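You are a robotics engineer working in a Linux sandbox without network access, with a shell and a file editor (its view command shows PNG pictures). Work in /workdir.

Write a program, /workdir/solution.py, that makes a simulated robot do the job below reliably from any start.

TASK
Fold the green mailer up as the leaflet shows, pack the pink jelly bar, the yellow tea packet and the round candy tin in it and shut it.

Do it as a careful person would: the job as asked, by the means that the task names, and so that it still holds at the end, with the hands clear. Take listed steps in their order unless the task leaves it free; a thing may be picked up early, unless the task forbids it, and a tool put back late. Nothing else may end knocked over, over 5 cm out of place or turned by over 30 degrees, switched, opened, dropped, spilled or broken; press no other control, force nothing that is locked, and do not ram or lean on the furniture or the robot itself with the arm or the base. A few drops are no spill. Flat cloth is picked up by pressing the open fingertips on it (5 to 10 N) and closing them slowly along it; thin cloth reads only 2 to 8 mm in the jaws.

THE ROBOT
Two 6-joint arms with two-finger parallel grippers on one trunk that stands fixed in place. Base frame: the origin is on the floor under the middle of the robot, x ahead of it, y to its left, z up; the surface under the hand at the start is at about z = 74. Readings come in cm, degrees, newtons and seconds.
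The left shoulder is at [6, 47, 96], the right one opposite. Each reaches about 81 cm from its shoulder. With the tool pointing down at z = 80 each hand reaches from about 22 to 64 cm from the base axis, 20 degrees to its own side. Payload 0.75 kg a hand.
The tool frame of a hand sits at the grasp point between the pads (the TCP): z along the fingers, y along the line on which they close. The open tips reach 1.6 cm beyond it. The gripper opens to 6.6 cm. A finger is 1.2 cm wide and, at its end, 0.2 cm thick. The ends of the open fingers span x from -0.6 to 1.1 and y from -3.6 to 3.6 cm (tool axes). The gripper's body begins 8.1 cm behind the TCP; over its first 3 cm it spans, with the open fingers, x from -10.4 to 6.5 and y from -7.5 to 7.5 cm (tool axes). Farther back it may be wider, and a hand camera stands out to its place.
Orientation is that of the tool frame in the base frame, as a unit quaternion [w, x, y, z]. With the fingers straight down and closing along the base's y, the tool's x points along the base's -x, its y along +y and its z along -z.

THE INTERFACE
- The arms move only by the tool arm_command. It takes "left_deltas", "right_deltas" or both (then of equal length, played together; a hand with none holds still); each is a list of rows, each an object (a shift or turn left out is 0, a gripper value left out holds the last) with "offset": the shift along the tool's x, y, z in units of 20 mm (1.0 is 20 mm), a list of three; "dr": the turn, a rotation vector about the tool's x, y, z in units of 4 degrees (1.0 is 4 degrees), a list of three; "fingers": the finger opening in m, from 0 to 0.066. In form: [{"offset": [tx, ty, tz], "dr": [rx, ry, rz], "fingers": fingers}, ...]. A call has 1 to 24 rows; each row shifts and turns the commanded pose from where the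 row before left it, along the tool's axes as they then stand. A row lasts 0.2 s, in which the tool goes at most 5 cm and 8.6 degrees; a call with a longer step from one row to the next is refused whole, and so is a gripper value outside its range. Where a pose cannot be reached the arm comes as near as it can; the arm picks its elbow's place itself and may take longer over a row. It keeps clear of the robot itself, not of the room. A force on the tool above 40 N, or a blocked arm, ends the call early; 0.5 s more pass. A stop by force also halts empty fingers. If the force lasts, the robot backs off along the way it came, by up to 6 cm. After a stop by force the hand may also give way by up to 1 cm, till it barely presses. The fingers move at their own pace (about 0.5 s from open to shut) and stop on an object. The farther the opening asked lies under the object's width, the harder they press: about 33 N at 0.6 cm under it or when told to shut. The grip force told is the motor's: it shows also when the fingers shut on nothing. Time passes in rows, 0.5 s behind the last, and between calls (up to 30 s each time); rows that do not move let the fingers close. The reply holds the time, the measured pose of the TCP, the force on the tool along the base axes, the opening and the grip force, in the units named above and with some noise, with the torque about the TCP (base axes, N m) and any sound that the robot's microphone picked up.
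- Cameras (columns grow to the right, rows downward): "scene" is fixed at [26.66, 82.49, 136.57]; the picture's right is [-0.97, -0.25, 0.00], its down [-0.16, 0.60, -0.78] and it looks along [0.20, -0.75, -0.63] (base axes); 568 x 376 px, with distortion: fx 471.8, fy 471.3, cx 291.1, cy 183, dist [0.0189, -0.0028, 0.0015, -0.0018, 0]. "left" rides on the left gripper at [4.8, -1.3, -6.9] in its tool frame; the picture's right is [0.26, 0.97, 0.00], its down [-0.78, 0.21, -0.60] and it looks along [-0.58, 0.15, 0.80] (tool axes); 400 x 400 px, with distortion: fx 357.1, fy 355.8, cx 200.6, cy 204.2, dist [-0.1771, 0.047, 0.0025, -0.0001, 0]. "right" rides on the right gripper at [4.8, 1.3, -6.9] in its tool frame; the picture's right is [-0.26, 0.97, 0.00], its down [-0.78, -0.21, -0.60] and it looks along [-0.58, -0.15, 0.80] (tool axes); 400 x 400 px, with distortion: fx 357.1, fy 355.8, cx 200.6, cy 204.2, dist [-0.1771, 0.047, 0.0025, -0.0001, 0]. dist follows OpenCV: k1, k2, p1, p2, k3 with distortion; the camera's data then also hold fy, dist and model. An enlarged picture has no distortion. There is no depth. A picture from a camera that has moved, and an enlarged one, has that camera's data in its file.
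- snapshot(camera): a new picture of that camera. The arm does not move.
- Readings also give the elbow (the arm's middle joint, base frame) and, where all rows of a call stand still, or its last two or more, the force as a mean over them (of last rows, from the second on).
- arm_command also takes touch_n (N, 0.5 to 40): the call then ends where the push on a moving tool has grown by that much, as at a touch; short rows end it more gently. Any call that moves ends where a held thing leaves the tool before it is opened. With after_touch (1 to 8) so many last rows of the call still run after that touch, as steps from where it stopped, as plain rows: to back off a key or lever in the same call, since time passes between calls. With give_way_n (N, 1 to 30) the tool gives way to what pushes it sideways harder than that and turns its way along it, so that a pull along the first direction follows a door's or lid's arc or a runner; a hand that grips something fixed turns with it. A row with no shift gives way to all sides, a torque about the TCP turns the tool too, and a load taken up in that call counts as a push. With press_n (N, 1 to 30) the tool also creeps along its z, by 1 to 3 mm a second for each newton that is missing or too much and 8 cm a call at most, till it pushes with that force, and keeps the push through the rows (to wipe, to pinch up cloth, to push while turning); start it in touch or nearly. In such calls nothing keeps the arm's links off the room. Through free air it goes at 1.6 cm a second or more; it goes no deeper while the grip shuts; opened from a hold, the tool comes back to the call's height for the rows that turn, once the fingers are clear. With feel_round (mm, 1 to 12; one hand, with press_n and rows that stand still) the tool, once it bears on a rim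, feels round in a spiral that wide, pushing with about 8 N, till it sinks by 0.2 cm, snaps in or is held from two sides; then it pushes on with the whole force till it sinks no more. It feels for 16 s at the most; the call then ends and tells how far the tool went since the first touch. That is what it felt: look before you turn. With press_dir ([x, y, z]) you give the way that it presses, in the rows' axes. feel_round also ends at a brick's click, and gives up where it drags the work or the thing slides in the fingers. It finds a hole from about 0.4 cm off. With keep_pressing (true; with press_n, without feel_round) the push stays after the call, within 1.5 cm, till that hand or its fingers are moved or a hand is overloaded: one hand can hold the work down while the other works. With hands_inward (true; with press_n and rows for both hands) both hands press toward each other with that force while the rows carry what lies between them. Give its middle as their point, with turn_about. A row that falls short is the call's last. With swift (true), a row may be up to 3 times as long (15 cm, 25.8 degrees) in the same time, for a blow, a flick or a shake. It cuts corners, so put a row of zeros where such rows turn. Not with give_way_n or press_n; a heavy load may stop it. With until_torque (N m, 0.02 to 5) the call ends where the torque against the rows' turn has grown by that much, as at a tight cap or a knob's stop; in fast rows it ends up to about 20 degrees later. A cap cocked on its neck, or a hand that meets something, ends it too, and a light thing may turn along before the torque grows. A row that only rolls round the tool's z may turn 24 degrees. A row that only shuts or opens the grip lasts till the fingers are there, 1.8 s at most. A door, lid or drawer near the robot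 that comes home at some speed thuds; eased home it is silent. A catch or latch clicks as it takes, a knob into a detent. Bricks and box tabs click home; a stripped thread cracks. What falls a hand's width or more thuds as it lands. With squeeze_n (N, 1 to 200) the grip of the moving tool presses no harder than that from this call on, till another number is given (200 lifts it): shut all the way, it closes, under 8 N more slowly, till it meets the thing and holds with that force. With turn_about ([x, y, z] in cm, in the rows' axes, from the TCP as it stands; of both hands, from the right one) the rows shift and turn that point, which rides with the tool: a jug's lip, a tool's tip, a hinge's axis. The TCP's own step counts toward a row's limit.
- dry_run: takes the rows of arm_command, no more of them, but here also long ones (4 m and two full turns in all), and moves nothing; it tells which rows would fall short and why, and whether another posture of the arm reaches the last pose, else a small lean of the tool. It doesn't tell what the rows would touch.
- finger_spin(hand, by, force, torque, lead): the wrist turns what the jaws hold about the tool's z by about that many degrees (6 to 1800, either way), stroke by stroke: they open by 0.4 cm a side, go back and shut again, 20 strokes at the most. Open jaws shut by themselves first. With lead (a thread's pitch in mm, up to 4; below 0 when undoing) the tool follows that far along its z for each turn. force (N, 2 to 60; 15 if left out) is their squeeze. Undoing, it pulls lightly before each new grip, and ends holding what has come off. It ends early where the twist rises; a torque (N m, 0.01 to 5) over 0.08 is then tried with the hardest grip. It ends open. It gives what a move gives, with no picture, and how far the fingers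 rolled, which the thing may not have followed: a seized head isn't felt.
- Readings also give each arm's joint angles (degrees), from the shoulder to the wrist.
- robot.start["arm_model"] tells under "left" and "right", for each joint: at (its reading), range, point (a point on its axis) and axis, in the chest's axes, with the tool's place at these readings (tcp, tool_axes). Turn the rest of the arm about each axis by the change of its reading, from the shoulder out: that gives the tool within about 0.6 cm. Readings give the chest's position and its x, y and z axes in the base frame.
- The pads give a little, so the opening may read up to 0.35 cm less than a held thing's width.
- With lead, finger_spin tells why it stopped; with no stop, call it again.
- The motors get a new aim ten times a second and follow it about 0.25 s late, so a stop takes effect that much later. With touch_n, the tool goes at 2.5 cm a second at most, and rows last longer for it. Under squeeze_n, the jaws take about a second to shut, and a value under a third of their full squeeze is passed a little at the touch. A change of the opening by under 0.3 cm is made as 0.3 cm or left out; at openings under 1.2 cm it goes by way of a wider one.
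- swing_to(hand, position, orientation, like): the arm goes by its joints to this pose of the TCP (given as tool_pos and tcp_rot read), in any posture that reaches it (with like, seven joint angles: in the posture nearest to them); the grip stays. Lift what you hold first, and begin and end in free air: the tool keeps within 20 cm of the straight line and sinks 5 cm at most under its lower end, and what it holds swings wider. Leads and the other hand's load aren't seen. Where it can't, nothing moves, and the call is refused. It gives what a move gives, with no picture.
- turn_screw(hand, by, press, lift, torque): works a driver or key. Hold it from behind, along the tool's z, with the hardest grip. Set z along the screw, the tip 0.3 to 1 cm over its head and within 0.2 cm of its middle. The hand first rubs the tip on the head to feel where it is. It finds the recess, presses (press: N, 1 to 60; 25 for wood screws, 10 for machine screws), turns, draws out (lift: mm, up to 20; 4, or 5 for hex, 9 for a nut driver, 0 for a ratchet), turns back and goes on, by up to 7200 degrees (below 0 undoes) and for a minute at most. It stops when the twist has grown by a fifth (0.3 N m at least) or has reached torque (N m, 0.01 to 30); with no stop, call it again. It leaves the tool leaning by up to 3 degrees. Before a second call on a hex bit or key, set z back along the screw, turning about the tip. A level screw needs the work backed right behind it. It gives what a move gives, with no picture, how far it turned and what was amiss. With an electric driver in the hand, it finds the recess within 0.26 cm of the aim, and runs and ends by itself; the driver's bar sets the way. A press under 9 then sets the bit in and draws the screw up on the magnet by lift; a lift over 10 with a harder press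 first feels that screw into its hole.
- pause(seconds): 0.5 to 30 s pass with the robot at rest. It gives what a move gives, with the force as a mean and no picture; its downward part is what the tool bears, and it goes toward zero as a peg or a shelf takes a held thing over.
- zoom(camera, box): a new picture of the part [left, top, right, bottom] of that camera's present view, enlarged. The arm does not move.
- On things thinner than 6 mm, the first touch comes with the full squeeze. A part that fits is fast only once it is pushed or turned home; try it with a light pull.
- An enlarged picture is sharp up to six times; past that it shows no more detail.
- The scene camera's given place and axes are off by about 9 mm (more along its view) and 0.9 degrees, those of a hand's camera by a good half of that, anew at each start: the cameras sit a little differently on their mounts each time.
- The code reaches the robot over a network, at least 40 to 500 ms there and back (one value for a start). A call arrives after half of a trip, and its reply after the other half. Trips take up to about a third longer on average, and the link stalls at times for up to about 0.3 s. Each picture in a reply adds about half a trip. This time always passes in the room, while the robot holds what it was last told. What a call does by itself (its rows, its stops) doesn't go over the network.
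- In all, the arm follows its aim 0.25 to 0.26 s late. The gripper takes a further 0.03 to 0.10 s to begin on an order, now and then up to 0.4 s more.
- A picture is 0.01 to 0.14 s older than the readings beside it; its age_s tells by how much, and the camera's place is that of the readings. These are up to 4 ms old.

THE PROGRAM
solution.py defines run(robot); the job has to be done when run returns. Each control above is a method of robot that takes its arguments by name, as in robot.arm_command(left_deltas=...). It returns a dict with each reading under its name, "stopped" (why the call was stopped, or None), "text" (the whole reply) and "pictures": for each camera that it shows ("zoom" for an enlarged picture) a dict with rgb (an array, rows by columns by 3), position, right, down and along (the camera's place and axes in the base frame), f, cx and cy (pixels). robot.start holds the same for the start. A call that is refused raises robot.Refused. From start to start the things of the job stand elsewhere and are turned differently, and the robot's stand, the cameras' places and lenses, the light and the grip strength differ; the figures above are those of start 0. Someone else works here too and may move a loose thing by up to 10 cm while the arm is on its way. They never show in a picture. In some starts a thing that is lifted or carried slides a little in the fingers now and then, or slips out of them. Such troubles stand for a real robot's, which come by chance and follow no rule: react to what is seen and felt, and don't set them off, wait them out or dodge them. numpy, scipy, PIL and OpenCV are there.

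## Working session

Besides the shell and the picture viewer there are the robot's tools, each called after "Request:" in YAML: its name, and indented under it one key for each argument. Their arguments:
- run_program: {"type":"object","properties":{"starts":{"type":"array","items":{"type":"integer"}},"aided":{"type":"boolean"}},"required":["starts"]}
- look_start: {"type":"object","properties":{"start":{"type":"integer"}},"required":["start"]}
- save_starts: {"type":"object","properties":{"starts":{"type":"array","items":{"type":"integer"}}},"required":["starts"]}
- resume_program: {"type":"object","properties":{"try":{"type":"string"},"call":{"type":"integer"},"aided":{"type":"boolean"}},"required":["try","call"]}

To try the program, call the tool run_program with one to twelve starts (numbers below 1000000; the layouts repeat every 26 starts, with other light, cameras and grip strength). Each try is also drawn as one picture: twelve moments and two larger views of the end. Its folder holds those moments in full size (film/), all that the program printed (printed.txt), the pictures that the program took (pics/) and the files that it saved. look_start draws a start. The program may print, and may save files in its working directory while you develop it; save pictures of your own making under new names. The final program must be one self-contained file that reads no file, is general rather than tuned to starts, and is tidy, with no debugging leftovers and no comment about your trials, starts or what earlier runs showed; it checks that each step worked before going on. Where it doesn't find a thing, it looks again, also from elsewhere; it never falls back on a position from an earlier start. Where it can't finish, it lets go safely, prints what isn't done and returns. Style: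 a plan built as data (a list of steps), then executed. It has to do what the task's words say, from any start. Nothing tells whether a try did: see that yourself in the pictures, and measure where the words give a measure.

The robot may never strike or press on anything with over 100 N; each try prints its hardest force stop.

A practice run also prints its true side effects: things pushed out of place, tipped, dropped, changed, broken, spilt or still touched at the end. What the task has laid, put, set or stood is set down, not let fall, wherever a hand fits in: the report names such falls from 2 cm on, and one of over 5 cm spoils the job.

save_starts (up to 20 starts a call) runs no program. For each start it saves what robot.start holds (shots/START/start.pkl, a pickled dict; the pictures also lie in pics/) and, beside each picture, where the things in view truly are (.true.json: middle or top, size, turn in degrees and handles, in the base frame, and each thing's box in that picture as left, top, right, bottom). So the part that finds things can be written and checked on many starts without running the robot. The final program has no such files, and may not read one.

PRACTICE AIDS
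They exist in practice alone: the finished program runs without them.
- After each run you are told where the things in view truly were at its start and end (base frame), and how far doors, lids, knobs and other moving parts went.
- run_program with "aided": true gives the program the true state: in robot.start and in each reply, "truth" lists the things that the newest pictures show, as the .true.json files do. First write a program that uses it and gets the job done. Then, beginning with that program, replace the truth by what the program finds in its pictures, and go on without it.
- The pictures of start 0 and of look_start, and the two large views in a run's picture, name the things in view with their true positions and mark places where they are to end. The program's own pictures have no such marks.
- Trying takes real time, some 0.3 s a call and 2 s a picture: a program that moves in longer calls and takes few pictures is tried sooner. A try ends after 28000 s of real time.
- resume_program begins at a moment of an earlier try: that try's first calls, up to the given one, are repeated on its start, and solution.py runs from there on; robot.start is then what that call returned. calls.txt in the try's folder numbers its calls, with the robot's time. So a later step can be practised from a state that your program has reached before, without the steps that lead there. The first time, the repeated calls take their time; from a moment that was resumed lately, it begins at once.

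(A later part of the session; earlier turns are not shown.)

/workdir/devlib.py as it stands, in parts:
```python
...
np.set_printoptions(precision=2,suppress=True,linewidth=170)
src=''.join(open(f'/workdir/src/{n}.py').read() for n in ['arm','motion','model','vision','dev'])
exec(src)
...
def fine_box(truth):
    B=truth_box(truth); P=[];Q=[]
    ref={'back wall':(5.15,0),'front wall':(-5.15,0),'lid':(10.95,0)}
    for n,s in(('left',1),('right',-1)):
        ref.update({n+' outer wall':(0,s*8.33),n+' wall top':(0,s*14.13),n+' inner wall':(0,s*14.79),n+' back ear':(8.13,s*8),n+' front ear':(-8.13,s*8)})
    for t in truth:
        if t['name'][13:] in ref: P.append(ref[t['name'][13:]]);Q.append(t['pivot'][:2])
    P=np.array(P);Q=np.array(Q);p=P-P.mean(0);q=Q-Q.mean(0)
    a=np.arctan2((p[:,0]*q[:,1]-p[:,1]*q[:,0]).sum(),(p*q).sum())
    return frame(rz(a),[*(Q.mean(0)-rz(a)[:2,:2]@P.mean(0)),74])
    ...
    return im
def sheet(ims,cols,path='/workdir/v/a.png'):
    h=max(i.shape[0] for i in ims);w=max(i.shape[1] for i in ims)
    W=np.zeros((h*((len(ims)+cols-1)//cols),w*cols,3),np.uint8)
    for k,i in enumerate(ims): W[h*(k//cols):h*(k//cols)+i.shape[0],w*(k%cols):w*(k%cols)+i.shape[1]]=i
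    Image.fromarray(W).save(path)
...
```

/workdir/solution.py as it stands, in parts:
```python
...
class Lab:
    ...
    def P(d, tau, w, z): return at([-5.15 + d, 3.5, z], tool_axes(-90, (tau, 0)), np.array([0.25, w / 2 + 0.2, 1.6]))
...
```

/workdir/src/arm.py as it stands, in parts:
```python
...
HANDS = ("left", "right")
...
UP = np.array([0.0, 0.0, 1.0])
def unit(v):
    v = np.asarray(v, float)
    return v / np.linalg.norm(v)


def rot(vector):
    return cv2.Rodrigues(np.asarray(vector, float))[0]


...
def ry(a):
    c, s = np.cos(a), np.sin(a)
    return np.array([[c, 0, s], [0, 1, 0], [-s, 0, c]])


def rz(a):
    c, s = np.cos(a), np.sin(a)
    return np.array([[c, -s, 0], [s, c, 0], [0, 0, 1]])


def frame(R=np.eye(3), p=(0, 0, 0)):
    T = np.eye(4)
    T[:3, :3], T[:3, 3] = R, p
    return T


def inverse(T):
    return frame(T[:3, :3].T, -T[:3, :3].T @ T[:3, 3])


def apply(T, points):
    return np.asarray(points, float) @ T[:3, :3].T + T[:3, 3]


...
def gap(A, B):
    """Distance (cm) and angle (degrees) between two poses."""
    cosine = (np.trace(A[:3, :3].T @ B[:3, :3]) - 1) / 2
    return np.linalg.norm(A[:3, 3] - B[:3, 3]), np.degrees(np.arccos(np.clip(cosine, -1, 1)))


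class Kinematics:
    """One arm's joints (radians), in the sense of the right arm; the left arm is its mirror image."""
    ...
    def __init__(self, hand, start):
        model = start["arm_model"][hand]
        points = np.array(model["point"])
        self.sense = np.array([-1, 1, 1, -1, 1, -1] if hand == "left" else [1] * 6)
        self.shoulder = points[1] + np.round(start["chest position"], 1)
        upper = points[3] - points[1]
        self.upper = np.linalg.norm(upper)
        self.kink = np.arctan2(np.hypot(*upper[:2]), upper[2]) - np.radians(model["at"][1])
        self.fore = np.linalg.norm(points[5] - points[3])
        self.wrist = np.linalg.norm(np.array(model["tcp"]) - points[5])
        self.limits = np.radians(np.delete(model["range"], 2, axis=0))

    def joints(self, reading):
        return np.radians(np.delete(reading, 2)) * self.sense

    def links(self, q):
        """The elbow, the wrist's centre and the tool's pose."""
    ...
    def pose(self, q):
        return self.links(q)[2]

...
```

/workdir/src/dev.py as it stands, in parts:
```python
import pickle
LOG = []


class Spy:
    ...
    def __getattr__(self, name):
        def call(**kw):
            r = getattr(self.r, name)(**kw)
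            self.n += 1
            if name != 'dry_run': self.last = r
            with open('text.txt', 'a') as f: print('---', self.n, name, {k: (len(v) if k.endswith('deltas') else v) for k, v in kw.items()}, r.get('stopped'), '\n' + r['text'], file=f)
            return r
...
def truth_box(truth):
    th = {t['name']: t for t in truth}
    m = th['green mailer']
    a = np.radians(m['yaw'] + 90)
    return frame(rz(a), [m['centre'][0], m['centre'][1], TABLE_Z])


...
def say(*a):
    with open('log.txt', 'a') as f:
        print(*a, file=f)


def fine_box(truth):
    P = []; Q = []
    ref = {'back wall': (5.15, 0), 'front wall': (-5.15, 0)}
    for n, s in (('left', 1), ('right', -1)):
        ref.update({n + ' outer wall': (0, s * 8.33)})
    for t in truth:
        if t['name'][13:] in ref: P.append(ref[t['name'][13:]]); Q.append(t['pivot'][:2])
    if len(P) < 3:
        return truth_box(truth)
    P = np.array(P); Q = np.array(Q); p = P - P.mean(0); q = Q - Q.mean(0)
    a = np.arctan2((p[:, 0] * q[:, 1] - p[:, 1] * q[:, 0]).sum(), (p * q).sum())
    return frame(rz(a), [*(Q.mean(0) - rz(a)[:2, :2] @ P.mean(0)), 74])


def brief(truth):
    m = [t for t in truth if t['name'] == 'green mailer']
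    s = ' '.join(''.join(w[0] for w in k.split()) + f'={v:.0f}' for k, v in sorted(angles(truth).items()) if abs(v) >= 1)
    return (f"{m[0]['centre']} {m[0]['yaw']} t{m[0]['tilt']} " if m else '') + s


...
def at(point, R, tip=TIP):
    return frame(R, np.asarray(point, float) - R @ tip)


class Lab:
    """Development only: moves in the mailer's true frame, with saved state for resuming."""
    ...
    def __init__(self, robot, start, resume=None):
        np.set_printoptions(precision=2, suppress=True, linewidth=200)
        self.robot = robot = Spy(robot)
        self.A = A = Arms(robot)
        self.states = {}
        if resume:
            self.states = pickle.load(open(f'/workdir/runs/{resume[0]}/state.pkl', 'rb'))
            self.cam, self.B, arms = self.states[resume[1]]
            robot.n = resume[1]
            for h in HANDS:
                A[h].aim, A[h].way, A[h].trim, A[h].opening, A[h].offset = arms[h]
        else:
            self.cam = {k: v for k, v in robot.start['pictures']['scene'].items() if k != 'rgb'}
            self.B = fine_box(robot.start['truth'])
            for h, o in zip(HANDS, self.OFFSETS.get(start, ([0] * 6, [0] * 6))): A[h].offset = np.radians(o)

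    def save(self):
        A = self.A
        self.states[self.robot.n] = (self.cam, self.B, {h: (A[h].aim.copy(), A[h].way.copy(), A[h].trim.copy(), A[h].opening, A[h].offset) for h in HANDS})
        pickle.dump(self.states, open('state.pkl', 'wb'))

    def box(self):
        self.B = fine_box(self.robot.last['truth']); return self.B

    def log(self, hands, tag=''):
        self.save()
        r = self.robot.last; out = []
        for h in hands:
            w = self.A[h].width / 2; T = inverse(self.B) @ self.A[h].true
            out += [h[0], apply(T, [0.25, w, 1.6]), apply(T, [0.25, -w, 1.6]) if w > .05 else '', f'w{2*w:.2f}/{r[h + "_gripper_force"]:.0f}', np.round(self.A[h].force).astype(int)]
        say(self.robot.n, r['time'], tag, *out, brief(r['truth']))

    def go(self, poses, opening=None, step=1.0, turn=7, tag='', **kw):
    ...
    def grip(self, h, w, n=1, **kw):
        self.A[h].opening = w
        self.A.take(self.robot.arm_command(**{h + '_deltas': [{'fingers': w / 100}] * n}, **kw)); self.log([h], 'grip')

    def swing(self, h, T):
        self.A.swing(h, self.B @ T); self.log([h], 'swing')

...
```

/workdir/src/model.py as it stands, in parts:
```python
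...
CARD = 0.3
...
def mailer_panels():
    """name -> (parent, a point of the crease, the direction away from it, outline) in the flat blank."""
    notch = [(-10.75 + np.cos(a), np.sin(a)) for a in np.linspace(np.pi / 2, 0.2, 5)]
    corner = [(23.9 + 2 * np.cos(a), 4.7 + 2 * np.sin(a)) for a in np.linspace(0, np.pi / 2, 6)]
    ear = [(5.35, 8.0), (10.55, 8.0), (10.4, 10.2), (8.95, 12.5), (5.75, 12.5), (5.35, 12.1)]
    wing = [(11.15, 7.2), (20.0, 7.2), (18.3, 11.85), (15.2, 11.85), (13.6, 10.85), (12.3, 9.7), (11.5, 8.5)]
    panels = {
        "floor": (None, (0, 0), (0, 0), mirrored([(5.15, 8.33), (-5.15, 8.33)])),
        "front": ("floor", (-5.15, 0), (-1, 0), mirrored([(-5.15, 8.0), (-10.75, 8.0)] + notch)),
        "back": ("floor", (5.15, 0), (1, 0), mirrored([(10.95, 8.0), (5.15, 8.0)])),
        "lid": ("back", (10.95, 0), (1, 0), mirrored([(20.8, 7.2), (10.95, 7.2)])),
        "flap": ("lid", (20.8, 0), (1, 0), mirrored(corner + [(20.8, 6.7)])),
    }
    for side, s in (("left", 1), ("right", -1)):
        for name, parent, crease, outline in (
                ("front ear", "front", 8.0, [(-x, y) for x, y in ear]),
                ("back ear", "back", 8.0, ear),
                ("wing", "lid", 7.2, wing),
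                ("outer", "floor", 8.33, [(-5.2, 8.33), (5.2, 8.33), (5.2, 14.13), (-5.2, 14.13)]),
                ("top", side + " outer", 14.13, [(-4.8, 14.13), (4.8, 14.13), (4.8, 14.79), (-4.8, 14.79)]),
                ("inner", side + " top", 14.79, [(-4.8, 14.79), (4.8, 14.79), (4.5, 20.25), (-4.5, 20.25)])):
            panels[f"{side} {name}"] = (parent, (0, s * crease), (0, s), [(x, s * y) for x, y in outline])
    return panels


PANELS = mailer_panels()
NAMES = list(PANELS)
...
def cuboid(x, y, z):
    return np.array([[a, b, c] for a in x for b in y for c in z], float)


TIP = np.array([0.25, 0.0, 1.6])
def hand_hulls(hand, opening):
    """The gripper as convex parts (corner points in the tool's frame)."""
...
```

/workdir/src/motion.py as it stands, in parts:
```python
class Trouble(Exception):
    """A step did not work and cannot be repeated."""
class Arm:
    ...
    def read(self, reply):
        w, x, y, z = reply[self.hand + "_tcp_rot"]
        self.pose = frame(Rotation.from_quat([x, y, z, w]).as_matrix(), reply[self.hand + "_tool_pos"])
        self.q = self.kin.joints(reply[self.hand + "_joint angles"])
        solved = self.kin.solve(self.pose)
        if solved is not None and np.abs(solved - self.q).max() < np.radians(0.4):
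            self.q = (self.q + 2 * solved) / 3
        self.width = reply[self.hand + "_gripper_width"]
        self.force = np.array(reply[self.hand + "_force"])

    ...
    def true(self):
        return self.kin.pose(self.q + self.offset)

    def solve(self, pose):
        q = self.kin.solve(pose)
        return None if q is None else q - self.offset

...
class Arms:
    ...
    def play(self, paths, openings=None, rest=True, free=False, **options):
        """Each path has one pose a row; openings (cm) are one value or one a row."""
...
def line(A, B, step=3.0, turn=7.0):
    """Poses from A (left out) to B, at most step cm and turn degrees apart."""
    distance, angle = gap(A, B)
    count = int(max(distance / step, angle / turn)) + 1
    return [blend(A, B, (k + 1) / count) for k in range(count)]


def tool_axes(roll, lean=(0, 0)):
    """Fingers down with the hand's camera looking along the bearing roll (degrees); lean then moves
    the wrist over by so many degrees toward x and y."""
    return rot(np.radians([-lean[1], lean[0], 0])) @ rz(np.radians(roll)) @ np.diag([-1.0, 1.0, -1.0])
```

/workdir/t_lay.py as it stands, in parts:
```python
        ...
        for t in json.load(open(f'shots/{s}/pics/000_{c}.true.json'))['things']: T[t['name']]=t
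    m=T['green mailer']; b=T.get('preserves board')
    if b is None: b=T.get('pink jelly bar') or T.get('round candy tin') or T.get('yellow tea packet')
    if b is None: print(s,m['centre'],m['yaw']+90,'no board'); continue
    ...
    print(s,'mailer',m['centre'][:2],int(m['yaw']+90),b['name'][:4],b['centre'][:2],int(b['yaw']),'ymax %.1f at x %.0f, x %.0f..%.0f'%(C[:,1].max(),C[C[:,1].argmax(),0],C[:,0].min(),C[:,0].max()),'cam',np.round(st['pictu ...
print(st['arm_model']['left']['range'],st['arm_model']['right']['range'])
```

```bash
cd /workdir
cat > localsim.py <<'E'
"""My own rough model of the cell, for designing motions."""
import mujoco, pickle, json, time, copy
import numpy as np, cv2
from scipy.spatial import ConvexHull
from scipy.spatial.transform import Rotation
_g = {}
exec(''.join(open(f'/workdir/src/{n}.py').read() for n in ['arm', 'model']), _g)
globals().update({k: v for k, v in _g.items() if not k.startswith('__')})
KP = np.array([150, 265, 227, 30, 37, 10.4]); KV = KP * np.array([.13, .1, .1, .15, .15, .12])
TRUTHNAME = {'front': 'front wall', 'back': 'back wall', 'lid': 'lid', 'flap': 'flap'}
for s in ('left', 'right'):
    TRUTHNAME.update({s + ' front ear': s + ' front ear', s + ' back ear': s + ' back ear', s + ' wing': s + ' lid wing', s + ' outer': s + ' outer wall', s + ' top': s + ' wall top', s + ' inner': s + ' inner wall'})
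ITEMS = {'pink jelly bar': (8, 3.4, 1.8), 'yellow tea packet': (6.6, 4.4, 1.8), 'round candy tin': (5, 5, 1.8)}
PAR = dict(my=0.0077, mu=0.55, mut=0.4, muc=0.4, dens=0.05, latch=8, lock=False, lo=-60, hi=178, backyield=12)
def f3(v): return ' '.join(f'{x:.6g}' for x in np.ravel(v))
def quat(R): x, y, z, w = Rotation.from_matrix(R).as_quat(); return [w, x, y, z]
def crease_len(n):
    _, c, a, o = PANELS[n]; o = np.array(o); on = o[np.abs((o - c) @ a) < 0.01]
    return np.ptp(on @ np.array([a[1], -a[0]]))
def restof(m): return np.interp(m, [0, 16, 40, 96, 138, 180], [0, 0, 17, 47, 74, 100])

class Refused(Exception): pass

class Sim:
    Refused = Refused
    def __init__(self, start, pose=None, folds=None, offsets=None, verbose=False, **par):
        self.par = P = dict(PAR, **par); self.verbose = verbose
        st = pickle.load(open(f'/workdir/shots/{start}/start.pkl', 'rb')); self.st = st
        T = {}
        for c in ('left', 'right', 'scene'):
            for t in json.load(open(f'/workdir/shots/{start}/pics/000_{c}.true.json'))['things']: T[t['name']] = t
        m = T['green mailer']; pose = pose or (*m['centre'][:2], m['yaw'] + 90)
        self.kin = {h: Kinematics(h, st) for h in HANDS}
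        self.offsets = offsets or {h: np.zeros(6) for h in HANDS}
        meshes = []; self.hull = {}
        def mesh(name, pts, extra):
            meshes.append(f'<mesh name="{name}" vertex="{f3(np.array(pts) / 100)}"/>'); self.hull[name] = np.array(pts, float)
            return f'<geom name="{name}" type="mesh" mesh="{name}" {extra}/>'
        def panel(n):
            par_, c, a, o = PANELS[n]; o = np.array(o, float)
            if n == 'front': o = np.array([(-5.15, 8), (-10.75, 8), (-10.75, -8), (-5.15, -8)])
            area = ConvexHull(o).volume
            g = mesh(n, [[x, y, z] for x, y in o for z in (0, CARD)], f'mass="{area * P["dens"] / 1000}" friction="{P["muc"]}" contype="1" conaffinity="15"')
            j = '<freejoint name="floor"/>' if not par_ else f'<joint name="{n}" pos="{f3([c[0] / 100, c[1] / 100, .0015])}" axis="{a[1]} {-a[0]} 0" range="{np.radians(P["lo"])} {np.radians(P["hi"])}" armature="{2e-5}" damping="{4e-4 * crease_len(n) / 5}"/>'
            at_ = f'pos="{f3([pose[0] / 100, pose[1] / 100, .7401])}" quat="{f3(quat(rz(np.radians(pose[2]))))}"' if not par_ else ''
            return f'<body name="{n}" {at_}>{j}{g}' + ''.join(panel(k) for k in NAMES if PANELS[k][0] == n) + '</body>'
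        def arm(h):
            K = self.kin[h]; H = hand_hulls(h, 0); L = h[0].upper()
            ct = 'contype="2" conaffinity="13"' if h == 'left' else 'contype="4" conaffinity="11"'
            ex = f'mass="0.08" friction="{P["mu"]}" priority="1" condim="4" {ct}'
            def J(k, ax): return f'<joint name="{h}{k}" axis="{ax}" armature="{[.2, .395, .383, .05, .05, .02][k]}" damping="{KV[k]}" solreffriction="0.005 1" solimpfriction="0.99 0.999 0.001"/>'
            I = '<inertial pos="0 0 0" mass="0.5" diaginertia=".003 .003 .003"/>'
            up = ry(K.kink) @ UP * K.upper / 100
            names = ['rail', 'body', 'cam', 'd405']
            parts = ''.join(mesh(f'{L}.{n}', H[2 + i], ex) for i, n in enumerate(names))
            fing = ''.join(f'<body name="{L}.f{i}" gravcomp="1"><joint name="{h}f{i}" type="slide" axis="0 {s} 0" range="0 0.034" armature="0.3" damping="50"/>{mesh(f"{L}.f{i}", H[i], ex)}</body>' for i, s in ((0, 1), (1, -1)))
            fore = mesh(f'{L}.fore', cuboid((0, K.fore + 3), (-3, 3), (-2.5, 2.5)), ex)
            return (f'<body name="{h}0" gravcomp="1" pos="{f3(K.shoulder / 100)}">{I}{J(0, "0 0 1")}<body gravcomp="1">{I}{J(1, "0 1 0")}'
                    f'<body gravcomp="1" pos="{f3(up)}" quat="{f3(quat(ry(-np.pi / 2)))}">{I}{J(2, "0 1 0")}<body name="{L}.fore" gravcomp="1">{I}{J(3, "1 0 0")}{fore}'
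                    f'<body gravcomp="1" pos="{K.fore / 100} 0 0">{I}{J(4, "0 1 0")}<body gravcomp="1">{I}{J(5, "1 0 0")}'
                    f'<body name="{L}.tool" gravcomp="1" pos="{K.wrist / 100} 0 0" quat="{f3(quat(ry(np.pi / 2)))}">{parts}{fing}</body></body></body></body></body></body></body>')
        things = ''
        b = T.get('preserves board') or T.get('pink jelly bar'); self.board = b
        def thing(name, c, yaw, pts, mass):
            return f'<body name="{name}" pos="{f3(np.array(c) / 100)}" quat="{f3(quat(rz(np.radians(yaw))))}"><freejoint/>' + mesh(name, pts, f'mass="{mass}" friction="0.5" contype="8" conaffinity="15"') + '</body>'
        things += thing('preserves board', [*b['centre'][:2], 74.45], b['yaw'], cuboid((-6, 6), (-12.5, 12.5), (-.45, .45)), .15)
        for k, (n, s) in enumerate(ITEMS.items()):
            t = T.get(n) or {'centre': [*(np.array(b['centre'][:2]) + rz(np.radians(b['yaw']))[:2, 1] * 8 * [0, 1, -1][k]), 75.8], 'yaw': b['yaw']}
            pts = cuboid((-s[0] / 2, s[0] / 2), (-s[1] / 2, s[1] / 2), (-.9, .9)) if k < 2 else [[2.5 * np.cos(a), 2.5 * np.sin(a), z] for a in np.arange(24) * np.pi / 12 for z in (-.9, .9)]
            things += thing(n, t['centre'], t['yaw'], pts, .03)
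        world = arm('left') + arm('right') + panel('floor') + things
        world += mesh('platform', cuboid((0, 17.3), (-60, 60), (74.6, 83.3)), 'contype="8" conaffinity="6"')
        world += mesh('leaflet', [[x, y, z] for y in (-15, 45) for x, z in ((max(59.3, pose[0] + 26.5), 74), (max(59.3, pose[0] + 26.5) + 20, 104), (105, 74))], 'contype="8" conaffinity="7"')
        eq = ''.join(f'<joint joint1="{h}f0" joint2="{h}f1" solref="0.004 1"/>' for h in HANDS)
        eq += ''.join(f'<connect name="{s} tab" body1="{s} inner" body2="floor" anchor="0 {sg * .2025} .0015" active="false" solref="0.01 1"/>' for s, sg in (('left', 1), ('right', -1)))
        act = ''.join(f'<position name="{h}{k}" joint="{h}{k}" kp="{KP[k]}"/>' for h in HANDS for k in range(6)) + ''.join(f'<position name="{h}g" joint="{h}f0" kp="22000" forcerange="-66 66"/>' for h in HANDS)
        xml = f'''<mujoco><compiler angle="radian"/><option timestep="0.002" integrator="implicitfast" cone="elliptic" impratio="20"><flag multiccd="enable"/></option>
        <default><geom solref="0.004 1" solimp="0.98 0.995 0.001"/></default><asset>{"".join(meshes)}</asset>
        <worldbody><geom name="table" type="plane" size="2 2 .1" pos="0 0 .74" friction="{P["mut"]}" contype="8" conaffinity="15"/>{world}</worldbody><equality>{eq}</equality><actuator>{act}</actuator></mujoco>'''
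        self.m = M = mujoco.MjModel.from_xml_string(xml); self.d = D = mujoco.MjData(M)
        self.jq = {h: np.array([M.joint(f'{h}{k}').qposadr[0] for k in range(6)]) for h in HANDS}
        self.jv = {h: np.array([M.joint(f'{h}{k}').dofadr[0] for k in range(6)]) for h in HANDS}
        self.hq = np.array([M.joint(n).qposadr[0] for n in NAMES[1:]]); self.hj = np.array([M.joint(n).id for n in NAMES[1:]])
        self.my = np.array([crease_len(n) for n in NAMES[1:]]) * P['my']
        self.rest = np.zeros(len(self.hq)); self.top = np.zeros(len(self.hq))
        for n, v in (folds or {}).items():
            k = NAMES.index(n) - 1; now, top = v if np.ndim(v) else (restof(v), v)
            D.qpos[self.hq[k]] = np.radians(now); self.top[k] = top; self.rest[k] = restof(top)
        self.aim, self.goal, self.w, self.wgoal, self.squeeze, self.hist = {}, {}, {}, {}, {}, []
        for h in HANDS:
            q = self.kin[h].joints(st[h + '_joint angles']); D.qpos[self.jq[h]] = q + self.offsets[h]
            self.aim[h] = self.kin[h].pose(q); self.goal[h] = q; self.w[h] = self.wgoal[h] = 6.6; self.squeeze[h] = 200
            for i in (0, 1): D.qpos[M.joint(f'{h}f{i}').qposadr[0]] = .033
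        self.touch = {}; self.frames = []; self.clicks = []; self.film = None
        mujoco.mj_forward(M, D); self.advance(0.3)
        self.start = dict(self.reply(), arm_model=st['arm_model'], pictures=st['pictures']); self.start['chest position'] = st['chest position']

    def creases(self):
        a = np.degrees(self.d.qpos[self.hq]); self.top = np.maximum(self.top, a)
        span = np.maximum(self.top - restof(self.top), 16)
        self.rest = np.clip(self.rest, a - span, a + np.where(self.top > 16, self.par['backyield'], 16))
        self.m.qpos_spring[self.hq] = np.radians(self.rest); self.m.jnt_stiffness[self.hj] = self.my / np.radians(span)

    def latch(self):
        M, D = self.m, self.d
        for s, sg in (('left', 1), ('right', -1)):
            e = M.equality(s + ' tab').id
            if not D.eq_active[e]:
                p = apply(inverse(self.body('floor')) @ self.body(s + ' inner'), [0, sg * 20.25, .15])
                if abs(sg * p[1] - 7.67) < .12 and p[2] < .75:
                    M.eq_data[e, 3:6] = np.array([0, sg * 7.67, .49]) / 100; D.eq_active[e] = 1; self.clicks.append(s)

    def advance(self, seconds, path=None):
        M, D = self.m, self.d; f6 = np.zeros(6)
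        n = int(round(seconds / 0.02)); q0 = dict(self.goal)
        for k in range(n):
            for h in (path or {}): self.goal[h] = q0[h] + (path[h] - q0[h]) * (k + 1) / n
            self.hist = self.hist[-6:] + [(dict(self.goal), dict(self.wgoal))]
            goal, wgoal = self.hist[0]
            for i, h in enumerate(HANDS):
                K = self.kin[h]; reach = np.hypot(*(K.links(goal[h])[1] - K.shoulder)[:2])
                up = np.radians([0.2, -0.15, 0.12, 0.2, 0.2, 0.2]); dn = np.radians([-0.18, -0.1 - 0.044 * reach, -0.7, -0.18, -0.33, -0.22])
                D.ctrl[6 * i:6 * i + 6] = goal[h] + self.offsets[h] - (up + dn) / 2
                M.dof_frictionloss[self.jv[h]] = KP * (up - dn) / 2 * self.par.get('fric', 1)
                rate = 0.26 if self.squeeze[h] >= 100 or wgoal[h] > self.w[h] else (0.13 if self.squeeze[h] >= 8 else 0.035)
                self.w[h] += np.clip(wgoal[h] - self.w[h], -rate, rate)
                self.w[h] = max(self.w[h], self.width(h) - 0.7)
                D.ctrl[12 + i] = self.w[h] / 200 - (0.003 if wgoal[h] <= 0 and self.w[h] <= 0 else 0); M.actuator_forcerange[12 + i, 0] = -2 * min(self.squeeze[h], 33)
            for _ in range(2):
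                self.creases(); mujoco.mj_step(M, D, 5)
            self.latch()
            if k % 3 == 0:
                acc = {}
                for c in range(D.ncon):
                    a, b = sorted((M.geom(D.contact[c].geom1).name, M.geom(D.contact[c].geom2).name))
                    if a[1] == '.' or (a != 'table' and b != 'table'):
                        mujoco.mj_contactForce(M, D, c, f6); acc[a, b] = acc.get((a, b), 0) + f6[0]
                for p, f in acc.items(): self.touch[p] = max(self.touch.get(p, 0), f)
            if self.film and D.time >= self.film[0]:
                self.film[0] = D.time + self.film[1]; self.snap()

    def snap(self, tag=''): self.frames.append((f'{self.d.time:.1f} {tag}', self.d.xpos.copy(), self.d.xmat.copy()))
    def body(self, n): b = self.d.body(n); return frame(b.xmat.reshape(3, 3).copy(), b.xpos * 100)
    def width(self, h): return sum(self.d.qpos[self.m.joint(f'{h}f{i}').qposadr[0]] for i in (0, 1)) * 100
    def folds(self): return dict(zip(NAMES[1:], np.degrees(self.d.qpos[self.hq])))
    def force(self, h):
        jac = np.zeros((3, self.m.nv)); jr = np.zeros((3, self.m.nv)); mujoco.mj_jacBody(self.m, self.d, jac, jr, self.m.body(h[0].upper() + '.tool').id)
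        J = np.vstack([jac, jr])[:, self.jv[h]]; i = HANDS.index(h)
        return -np.linalg.lstsq(J.T, self.d.actuator_force[6 * i:6 * i + 6], rcond=1e-3)[0][:3]

    def truth(self):
        F = self.body('floor'); yaw = np.degrees(np.arctan2(F[1, 0], F[0, 0])); f = self.folds()
        out = [{'name': 'green mailer', 'centre': np.round(apply(F, [0, 0, .15]), 2).tolist(), 'yaw': round(yaw - 90, 1), 'tilt': int(np.degrees(np.arccos(min(F[2, 2], 1))))}]
        for n in NAMES[1:]:
            out.append({'name': 'green mailer ' + TRUTHNAME[n], 'now': f[n], 'pivot': apply(self.body(n), [*PANELS[n][1], .15]).tolist()})
        for n in list(ITEMS) + ['preserves board']:
            T = self.body(n); out.append({'name': n, 'centre': T[:3, 3].round(2).tolist(), 'yaw': np.degrees(np.arctan2(T[1, 0], T[0, 0])), 'size': ITEMS.get(n, (12, 25, .9))})
        return out

    def reply(self, stopped=None, text=''):
        r = {'time': round(self.d.time, 1), 'stopped': stopped, 'pictures': {}, 'truth': self.truth()}
        for i, h in enumerate(HANDS):
            K = self.kin[h]; q = self.d.qpos[self.jq[h]] - self.offsets[h]; T = K.pose(q)
            r.update({h + '_tool_pos': T[:3, 3].tolist(), h + '_tcp_rot': quat(T[:3, :3]), h + '_joint angles': np.insert(np.degrees(q) * K.sense, 2, 0).tolist(),
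                      h + '_gripper_width': round(max(self.width(h), 0), 2), h + '_force': self.force(h).tolist(), h + '_gripper_force': max(-self.d.actuator_force[12 + i] / 2, 0)})
        r['text'] = text + ' '.join('sound: a click' for _ in self.clicks); self.clicks = []
        r['touch'] = ' '.join(f'{a}|{b}:{f:.0f}' if f >= 1 else f'{a}|{b}' for (a, b), f in sorted(self.touch.items()) if f > (0.05 if a[1] == '.' else 0.6) and 'preserves board' not in (a, b) or (f > .05 and a[1] == '.') or (f > .05 and (a in NAMES or b in NAMES) and 'preserves board' in (a, b))).replace('left ', 'l').replace('right ', 'r'); self.touch = {}
        return r

    def blocked(self, h, T, w):
        q = self.kin[h].solve(T)
        if q is None or (q * self.kin[h].sense < self.kin[h].limits[:, 0]).any() and False: return True
        if np.abs(q[[3, 5]]).max() > np.radians(175): return True
        for hull in hand_hulls(h, w):
            p = apply(T, hull); p = (p[:, None] + (p[None] - p[:, None]) * np.linspace(0, 1, 9)[:, None, None, None]).reshape(-1, 3)
            if ((p[:, 0] < 17.8) & (p[:, 2] < 83.8)).any(): return True
        return False

    def arm_command(self, left_deltas=None, right_deltas=None, squeeze_n=None, **kw):
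        rows = {h: r for h, r in (('left', left_deltas), ('right', right_deltas)) if r}
        assert all(1 <= len(r) <= 24 for r in rows.values()) and len({len(r) for r in rows.values()}) == 1
        self.advance(0.16)
        for h in rows:
            if squeeze_n: self.squeeze[h] = squeeze_n
        text = ''
        for k in range(len(next(iter(rows.values())))):
            path = {}; still = True
            for h in rows:
                r = rows[h][k]; o = np.array(r.get('offset', [0, 0, 0])) * 2.; dr = np.array(r.get('dr', [0, 0, 0])) * 4.
                if np.linalg.norm(o) > 5.01 or np.linalg.norm(dr) > (24.01 if np.abs(dr[:2]).max() < 1e-6 and not o.any() else 8.61) or not 0 <= r.get('fingers', 0) <= .066: raise Refused('step')
                T = self.aim[h] @ frame(rot(np.radians(dr)), o); w = r.get('fingers', self.wgoal[h] / 100) * 100
                if self.blocked(h, T, w): text = f'{h} hand out of reach: row {k + 1}'; break
                still &= not (o.any() or dr.any()) and w != self.wgoal[h]
                self.aim[h] = T; self.wgoal[h] = w; path[h] = self.kin[h].solve(T)
            if text: break
            self.advance(0.8 if still else 0.2, path)
            if max(np.linalg.norm(self.force(h)) for h in rows) > 45 and k > 0:
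                for h in rows: self.goal[h] = self.d.qpos[self.jq[h]] - self.offsets[h]; self.aim[h] = self.kin[h].pose(self.goal[h])
                self.advance(0.5); return self.reply('force above 40 N')
        self.advance(0.66)
        return self.reply(None, text)

    def swing_to(self, hand, position, orientation, like=None):
        w, x, y, z = orientation; T = frame(Rotation.from_quat([x, y, z, w]).as_matrix(), position)
        if self.blocked(hand, T, self.wgoal[hand]): raise Refused('swing')
        q = self.kin[hand].solve(T); self.aim[hand] = T
        self.advance(max(1.0, np.abs(q - self.goal[hand]).max() * 1.2), {hand: q}); self.advance(0.8)
        return self.reply()

    def pause(self, seconds): self.advance(seconds); return self.reply()
    def zoom(self, camera, box): self.snap('zoom'); return self.reply()
    def snapshot(self, camera): return self.reply()

    def draw(self, frames=None, views=((200, 35),), centre=None, span=34, size=(330, 260), cols=None, path='/workdir/v/a.png'):
        if frames is None: frames = self.frames or [('', self.d.xpos, self.d.xmat)]
        if not hasattr(self, 'faces'):
            self.faces = {}
            for n, p in self.hull.items():
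                H = ConvexHull(p); eq = np.round(H.equations, 4); self.faces[n] = [(e[:3], p[np.unique(H.simplices[(eq == e).all(1)])]) for e in np.unique(eq, axis=0)]
        ims = []
        for az, el in views:
            for tag, xp, xm in frames:
                fb = self.m.body('floor').id; F = xm[fb].reshape(3, 3); c = xp[fb] * 100 + F @ (np.array(centre if centre is not None else (0, 0, 6.)))
                a, e = np.radians(az) + np.arctan2(F[1, 0], F[0, 0]), np.radians(el); toward = np.array([np.cos(a) * np.cos(e), np.sin(a) * np.cos(e), np.sin(e)])
                right = np.array([-np.sin(a), np.cos(a), 0]); down = np.cross(right, toward); s = size[0] / span
                im = np.full((size[1], size[0], 3), 225, np.uint8); Z = np.full(size[::-1], -1e9); U, V = np.meshgrid(np.arange(size[0]), np.arange(size[1]))
                for n, faces in self.faces.items():
                    if n in ('leaflet',) or (n == 'platform' and np.cos(a) < -.3) or n.endswith('.fore'): continue
                    b = self.m.geom(n).bodyid[0]; R = xm[b].reshape(3, 3); o = xp[b] * 100
                    for nrm, p in faces:
                        N = R @ nrm
                        if N @ toward < 1e-3: continue
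                        w = p @ R.T + o - c; uv = np.c_[w @ right, w @ down] * s + np.array(size) / 2
                        if (uv.max(0) < 0).any() or (uv.min(0) > size).any(): continue
                        hullpx = cv2.convexHull(np.round(np.clip(uv, -3000, 3000) * 4).astype(np.int32))
                        mask = np.zeros(size[::-1], np.uint8); cv2.fillConvexPoly(mask, hullpx, 1, shift=2); cv2.polylines(mask, [hullpx], True, 2, shift=2); k = mask > 0
                        z = np.clip((N @ w[0] - (N @ right) * (U[k] - size[0] / 2) / s - (N @ down) * (V[k] - size[1] / 2) / s) / (N @ toward), (w @ toward).min(), (w @ toward).max())
                        col = {'L': (90, 110, 200), 'R': (200, 100, 90)}[n[0]] if n[1] == '.' else ((70, 170, 90) if nrm[2] > .5 else (170, 200, 120)) if n in NAMES else {'pink': (240, 130, 190), 'yell': (240, 220, 60), 'roun': (250, 250, 250), 'pres': (200, 160, 110)}.get(n[:4], (120, 120, 120))
                        sh = (0.6 + 0.4 * abs(N @ unit(toward + UP + .5 * right))) * np.where(mask[k] == 2, .55, 1)
                        win = z > Z[k]; idx = (V[k][win], U[k][win]); Z[idx] = z[win]; im[idx] = np.array(col) * sh[win, None]
                cv2.putText(im, tag, (3, 14), 0, .45, (0, 0, 0), 1); im[:, -1] = 0; im[-1] = 0; ims.append(im)
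        cols = cols or min(len(frames), 5)
        W = np.zeros((size[1] * ((len(ims) + cols - 1) // cols), size[0] * cols, 3), np.uint8)
        for k, i in enumerate(ims): W[size[1] * (k // cols):size[1] * (k // cols + 1), size[0] * (k % cols):size[0] * (k % cols + 1)] = i
        cv2.imwrite(path, W[..., ::-1])

def load(name, base=('arm', 'motion', 'model', 'vision', 'dev')):
    g = {}
    exec(compile(''.join(open(f'/workdir/src/{n}.py').read() for n in list(base) + name.split()), 'prog', 'exec'), g)
    g['say'] = lambda *a: print(*a); g['LOCAL'] = True
    return g
E
python3 - <<'E'
s=open('/workdir/src/dev.py').read()
s=s.replace("LOG = []\n","LOG = []\nLOCAL = False\n")
s=s.replace("            with open('text.txt', 'a')","            if LOCAL: return r\n            with open('text.txt', 'a')")
s=s.replace("        A = self.A\n        self.states[","        A = self.A\n        if LOCAL: return\n        self.states[")
s=s.replace("        if resume:\n","        if resume and not LOCAL:\n")
s=s.replace("            for h, o in zip(HANDS, self.OFFSETS","            if LOCAL: start = None\n            for h, o in zip(HANDS, self.OFFSETS")
s=s.replace("*out, brief(r['truth']))","*out, brief(r['truth']), r.get('touch', ''), 'CLICK' if 'click' in r['text'] else '')\n        if LOCAL and tag != 'swing': self.robot.r.snap(f'{self.robot.n} {tag}')")
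open('/workdir/src/dev.py','w').write(s)
E
cat > t_l1.py <<'E'
from localsim import *
t=time.time()
S=Sim(6,pose=(35,3.5,-9)); g=load('x_6')
g['run'](S); print(time.time()-t, S.d.time)
S.draw(S.frames[::3][:10],views=((100,15),),centre=(-5,0,6))
E
python3 t_l1.py | cut -c1-220
```

```text
Traceback (most recent call last):
  File "/workdir/t_l1.py", line 4, in <module>
    g['run'](S); print(time.time()-t, S.d.time)
    ~~~~~~~~^^^
  File "prog", line 627, in run
  File "prog", line 606, in go
  File "prog", line 232, in play
Trouble: force above 40 N
```

```bash
cd /workdir && sed -i 's/self.d.actuator_force\[6 \* i:6 \* i + 6\], rcond/self.d.actuator_force[6 * i:6 * i + 6] - KV * self.d.qvel[self.jv[h]], rcond/' localsim.py && cat > src/x_6.py <<'E'
def run(robot):
    L = Lab(robot, 6); h = 'left'; A = L.A
    def P(d, tau, w, z): return at([-5.15 + d, 3.5, z], tool_axes(-90, (tau, 0)), np.array([0.25, w / 2 + 0.2, 1.6]))
    L.swing(h, P(0.75, -2, 6.6, 2))
    for sq, z in ((3, -0.9), (9, -1.4)):
        L.go({h: [P(0.75, -2, 6.6, z)]}, step=0.6)
        L.grip(h, 5, squeeze_n=sq)
        w = A[h].width
        for t in range(2, 57, 10):
            L.rows({h: [P(0.75 - (6.6 - w) / 2, t - 5, w, z), P(0.75 - (6.6 - w) / 2, t, w, z)]}, tag=t, rest=False)
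            if A[h].width < 5.3: break
        else:
            break
        L.go({h: [P(0.75, t, 6.6, 1.5), P(0.75, -2, 6.6, 1.5)]}, {h: 6.6}, step=2)
        L.box()
        L.go({h: [P(0.75, -2, 6.6, 1.5)]}, step=2)
E
python3 t_l1.py | cut -c1-220
```

```text
1 3.0 swing l [-5.01  4.21  0.38] [-11.61   4.16   0.32] w6.60/0 [ 10 -16 -10] [35.0, 3.5, 74.15] -99.0 t0   
2 5.0  l [-4.62  3.73  0.29] [-11.18   3.64   0.07] w6.56/0 [-6 11 23] [35.2, 3.22, 74.15] -98.9 t0  L.f0|floor:19 flap|leaflet:2 
3 6.7 grip l [-4.6   3.56  0.29] [-10.5    3.51   0.02] w5.91/3 [-6 12 21] [35.2, 3.11, 74.15] -98.6 t0  L.f0|floor:17 L.f1|front:4 flap|leaflet:2 
4 7.9 2 l [-4.6   3.51  0.29] [-10.49   3.48   0.45] w5.89/3 [-13  21  25] [35.21, 3.09, 74.15] -98.6 t0 fw=4 L.f0|floor:18 L.f1|front:5 L.f1|table:28 flap|leaflet:3 
5 9.1 12 l [-4.61  3.47  0.33] [-10.32   3.44   1.5 ] w5.83/3 [-14  21  23] [35.22, 3.07, 74.15] -98.6 t0 fw=15 L.f0|floor:17 L.f1|front:6 flap|leaflet:2 
6 10.3 22 l [-4.62  3.45  0.36] [-9.97  3.42  2.49] w5.76/3 [-15  21  22] [35.22, 3.06, 74.15] -98.6 t0 fw=26 L.f0|floor:16 L.f1|front:7 flap|leaflet 
7 11.5 32 l [-5.01  3.39  0.4 ] [-9.54  3.4   3.25] w5.35/3 [-19  23  20] [35.23, 3.05, 74.15] -98.5 t0 fw=33 L.f0|floor:23 L.f0|front:7 L.f1|front:8 flap|leaflet:3 
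8 12.8 42 l [-4.99  3.38  0.43] [-8.92  3.38  4.01] w5.32/3 [-24  27  20] [35.23, 3.05, 74.15] -98.5 t0 fw=43 L.f0|floor:6 L.f0|front:9 L.f1|front:7 flap|leaflet:1 
9 14.0 52 l [-5.08  3.4   0.46] [-8.1   3.41  4.41] w4.97/0 [-33  35  21] [35.17, 3.06, 74.15] -98.5 t0 fw=21 L.f0|floor:3 L.f0|front:10 L.f1|front:8 Traceback (most recent call last):
  File "/workdir/t_l1.py", line 4, in <module>
    g['run'](S); print(time.time()-t, S.d.time)
    ~~~~~~~~^^^
  File "prog", line 636, in run
  File "prog", line 606, in go
  File "prog", line 232, in play
Trouble: force above 40 N
```

```bash
cd /workdir
python3 - <<'E'
s=open('/workdir/localsim.py').read()
a=s.index("    def force(self, h):"); b=s.index("    def truth(self):")
s=s[:a]+'''    def force(self, h):
        M, D = self.m, self.d; f6 = np.zeros(6); F = np.zeros(3); L = h[0].upper() + '.'
        for c in range(D.ncon):
            k = D.contact[c]; sg = M.geom(k.geom2).name.startswith(L) * 1 - M.geom(k.geom1).name.startswith(L) * 1
            if sg: mujoco.mj_contactForce(M, D, c, f6); F += sg * k.frame.reshape(3, 3).T @ f6[:3]
        return F

'''+s[b:]
s=s.replace("pose[0] + 26.5","pose[0] + 27").replace("> 45 and k > 0","> 36 and k > 0")
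open('/workdir/localsim.py','w').write(s)
s=open('/workdir/src/dev.py').read()
s+='''
    def keys(self, moves, step=1.5, turn=7.5, tag='', **kw):
        """moves: hand -> list of keys (X, Y, z, roll, leanX, leanY, opening, finger), from the hand's last key."""
        paths, opens = {}, {}
        for h, ks in moves.items():
            ks = [np.array(k, float) for k in ks]; out = []
            for k in ks:
                a = self.key[h]
                n = int(max(np.linalg.norm(k[:3] - a[:3]) / step, gap(keypose(a), keypose(k))[1] / turn, np.abs(k[3] - a[3]) / turn, abs(k[6] - a[6]) / 1.6)) + 1
                out += [a + (k - a) * (i + 1) / n for i in range(n)]; self.key[h] = k
            paths[h] = [self.B @ keypose(k) for k in out]; opens[h] = [k[6] for k in out]
        self.A.play(paths, opens, **kw)
        self.log(list(moves), tag)

    def travel(self, goals, tag='to', lift=0):
        paths, opens = {}, {}
        for h, k in goals.items():
            arm = self.A[h]; k = np.array(k, float); self.key[h] = k
            T1 = self.B @ keypose(k); q0 = arm.q + arm.offset; q1 = arm.kin.solve(T1)
            if q1 is None: raise Trouble(f'{h} cannot reach {k}')
            T0 = arm.kin.pose(q0); fine = [arm.kin.pose(q0 + (q1 - q0) * t) for t in np.linspace(0, 1, 21)]
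            g = np.array([gap(a, b) for a, b in zip(fine, fine[1:])])
            n = int(max(g[:, 0].max() * 20 / 4, g[:, 1].max() * 20 / 7.8, lift)) + 2
            paths[h] = []
            for t in (np.arange(n) + 1) / n:
                R = arm.kin.pose(q0 + (q1 - q0) * t)[:3, :3]
                paths[h].append(frame(R, T0[:3, 3] + (T1[:3, 3] - T0[:3, 3]) * t + UP * lift * np.sin(np.pi * t) ** .7 * (t < 1)))
            opens[h] = k[6]
            if LOCAL and np.abs(q1[[3, 5]]).max() > 2.8: say('near limit', h, np.degrees(q1))
        self.A.play(paths, opens, free=True)
        self.log(list(goals), tag)


def keypose(k):
    return at(k[:3], tool_axes(k[3], k[4:6]), TIP + [0, k[7] * k[6] / 2, 0])


def mirror(k, s):
    return np.array(k, float) * [1, s, 1, s, 1, s, 1, s]
'''
s=s.replace("        self.states = {}\n","        self.states = {}; self.key = {}\n")
s=s.replace("self.cam, self.B, arms = self.states[resume[1]]","self.cam, self.B, arms, self.key = self.states[resume[1]]")
s=s.replace("A[h].offset) for h in HANDS})","A[h].offset) for h in HANDS}, dict(self.key))")
open('/workdir/src/dev.py','w').write(s)
E
cat > src/ops.py <<'E'


def arc(centre, r, a):
    return centre[0] + r * np.cos(np.radians(a)), centre[1] + r * np.sin(np.radians(a))


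def lever(L, pivot, roll, finger, inward, top=50, press=1.4):
    h = 'left'; A = L.A
    def K(z, tau, w, shift=0): return [*(np.array(pivot) - np.array(inward) * shift), z, roll, inward[0] * tau, inward[1] * tau, w, finger]
    L.box()
    L.travel({h: K(2.0, -2, 6.6)})
    L.keys({h: [K(0.3 - press, -2, 6.6)]}, step=0.8, tag='down')
    L.A[h].opening = 4
    A.play({h: [L.B @ keypose(K(0.3 - press - 0.02 * i, -2, 6.6)) for i in range(5)]}, {h: 4}, rest=False, squeeze_n=9); L.log([h], 'squeeze')
    w = A[h].width
    A.play({h: [L.B @ keypose(K(0.3 - press, t, w, (6.6 - w) / 2)) for t in np.linspace(0, top, 11)]}, {h: 4}, rest=False); L.log([h], 'tilt')
    L.key[h] = np.array(K(0.3 - press, top, w, (6.6 - w) / 2))
    L.keys({h: [K(1.0, top, 6.6), K(5, top - 10, 6.6)]}, step=1.5, tag='off', squeeze_n=200)


def drag(L, goal):
    h = 'left'
    L.box()
    L.travel({h: [5, 2, 2.5, -90, 0, 0, 6.6, 0]})
    L.keys({h: [[5, 2, -0.6, -90, 0, 0, 6.6, 0]]}, step=0.8, tag='down')
    G = frame(rz(np.radians(goal[2])), [goal[0], goal[1], 74]); T = keypose(L.key[h])
    L.A.play({h: line(L.B @ T, G @ T, 1.2, 4)}); L.log([h], 'drag')
    L.B = G
    L.keys({h: [[5, 2, 4, -90, 0, 0, 6.6, 0]]}, tag='up')


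def walls(L):
    lever(L, (-4.75, 3.5), -90, 1, (1, 0))
    lever(L, (16.7, 5.9), -180, 1, (0, -1))
    L.box()
    wing = lambda Y, r, a, roll=-180, lx=0: [arc((5.15, 0.15), r, a)[0], Y, arc((5.15, 0.15), r, a)[1], roll, lx, 55, 6.6, -1]
    L.travel({'right': [-2, -4, 3, 180, 0, -38, 0, 0], 'left': [16.7, 14, 3, -180, 0, 55, 6.6, -1]}, lift=3)
    L.keys({'right': [[-2, -4, -1.2, 180, 0, -38, 0, 0]], 'left': [[16.7, 12.5, 0.5, -180, 0, 55, 6.6, -1]]}, step=0.8, tag='hold')
    L.box()
    L.keys({'left': [wing(9, 11.5, 2), wing(8, 11.5, 8), wing(6, 11.5, 18)]}, step=1, tag='under')
    L.keys({'left': [wing(6, 11.5, a) for a in range(30, 76, 15)]}, step=2, tag='lift')
    L.keys({'left': [wing(6, 11.5, a) for a in (55, 35)] + [wing(15, 11.5, 28)]}, step=3, tag='back')
    L.keys({'right': [[-2, -5, 3, 180, 0, -38, 0, 0], [0, -15, 5, 180, 0, -25, 0, 0]]}, step=3, tag='off')
    L.box()
    L.travel({'right': [0, -14, 2.5, 90, 0, -25, 6.6, 0], 'left': [-11, 1, 8, -90, -15, 25, 5.5, -1]}, lift=6)
    L.keys({'right': [[0, -14, -1.6, 90, 0, -25, 6.6, 0]], 'left': [[-11, -3, 1.2, -90, -15, 25, 5.5, -1]]}, step=1, tag='hold')
    L.box()
    fr = lambda r, a: [arc((-5.15, 0.15), r, 180 - a)[0], -3, arc((-5.15, 0.15), r, 180 - a)[1], -90, -15, 25, 5.5, -1]
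    L.keys({'left': [fr(4.5, a) for a in range(25, 91, 15)]}, step=1.2, tag='front 90')
    L.keys({'left': [fr(4.5, a) for a in range(100, 171, 14)]}, step=1.2, tag='front 180')
    L.keys({'left': [fr(4.5, 140), fr(5, 100), fr(7, 80), [-5, 5, 12, -90, -15, 25, 5.5, -1]]}, step=2, tag='off')
    push = lambda Y, r, a: [arc((5.15, 0.15), r, a)[0], Y, arc((5.15, 0.15), r, a)[1], -110, 22, 61, 0, 0]
    L.box()
    L.travel({'left': push(15, 10, 25)}, lift=5)
    L.keys({'left': [push(6, 10, 25)] + [push(6, 10, a) for a in range(40, 101, 15)]}, step=2, tag='lid 100')
    L.keys({'left': [push(6, 9, a) for a in (115, 130, 143)]}, step=2, tag='lid 150')
    L.keys({'left': [push(6, 9, a) for a in (120, 95, 70)] + [push(16, 10, 65)]}, step=3, tag='off')
    L.keys({'right': [[0, -15, 5, 90, 0, -25, 6.6, 0]]}, step=2, tag='off')
E
cat > src/x_7.py <<'E'
def run(robot):
    L = Lab(robot, 6)
    walls(L)
E
cat > loc.py <<'E'
from localsim import *
import sys, traceback
def go(S, prog, base=None, **draw):
    t=time.time(); g=load(prog) if base is None else load(prog, base)
    try: g['run'](S)
    except Exception: print(traceback.format_exc()[-500:]); S.snap('crash')
    print('real',round(time.time()-t),'sim',round(S.d.time))
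    return g
E
cat > t_l1.py <<'E'
from loc import *
S=Sim(12,pose=(34,20.5,0)); go(S,'ops x_7')
S.draw(S.frames[-15:],views=((140,25),),centre=(3,0,7),span=50)
E
python3 t_l1.py | sed 's/\[3[0-9.]*, [0-9.]*, 74.1[0-9]\]/&/' | cut -c1-260
```

```text
1 4.3 to l [-4.73  3.5   2.08] [-11.32   3.49   1.84] w6.60/0 [0 0 0] [34.0, 20.5, 74.15] -90.0 t0   
Traceback (most recent call last):
  File "/workdir/loc.py", line 5, in go
    try: g['run'](S)
         ~~~~~~~~^^^
  File "prog", line 722, in run
  File "prog", line 694, in walls
  File "prog", line 673, in lever
  File "prog", line 634, in keys
  File "prog", line 232, in play
Trouble: force above 40 N

real 1 sim 6
```

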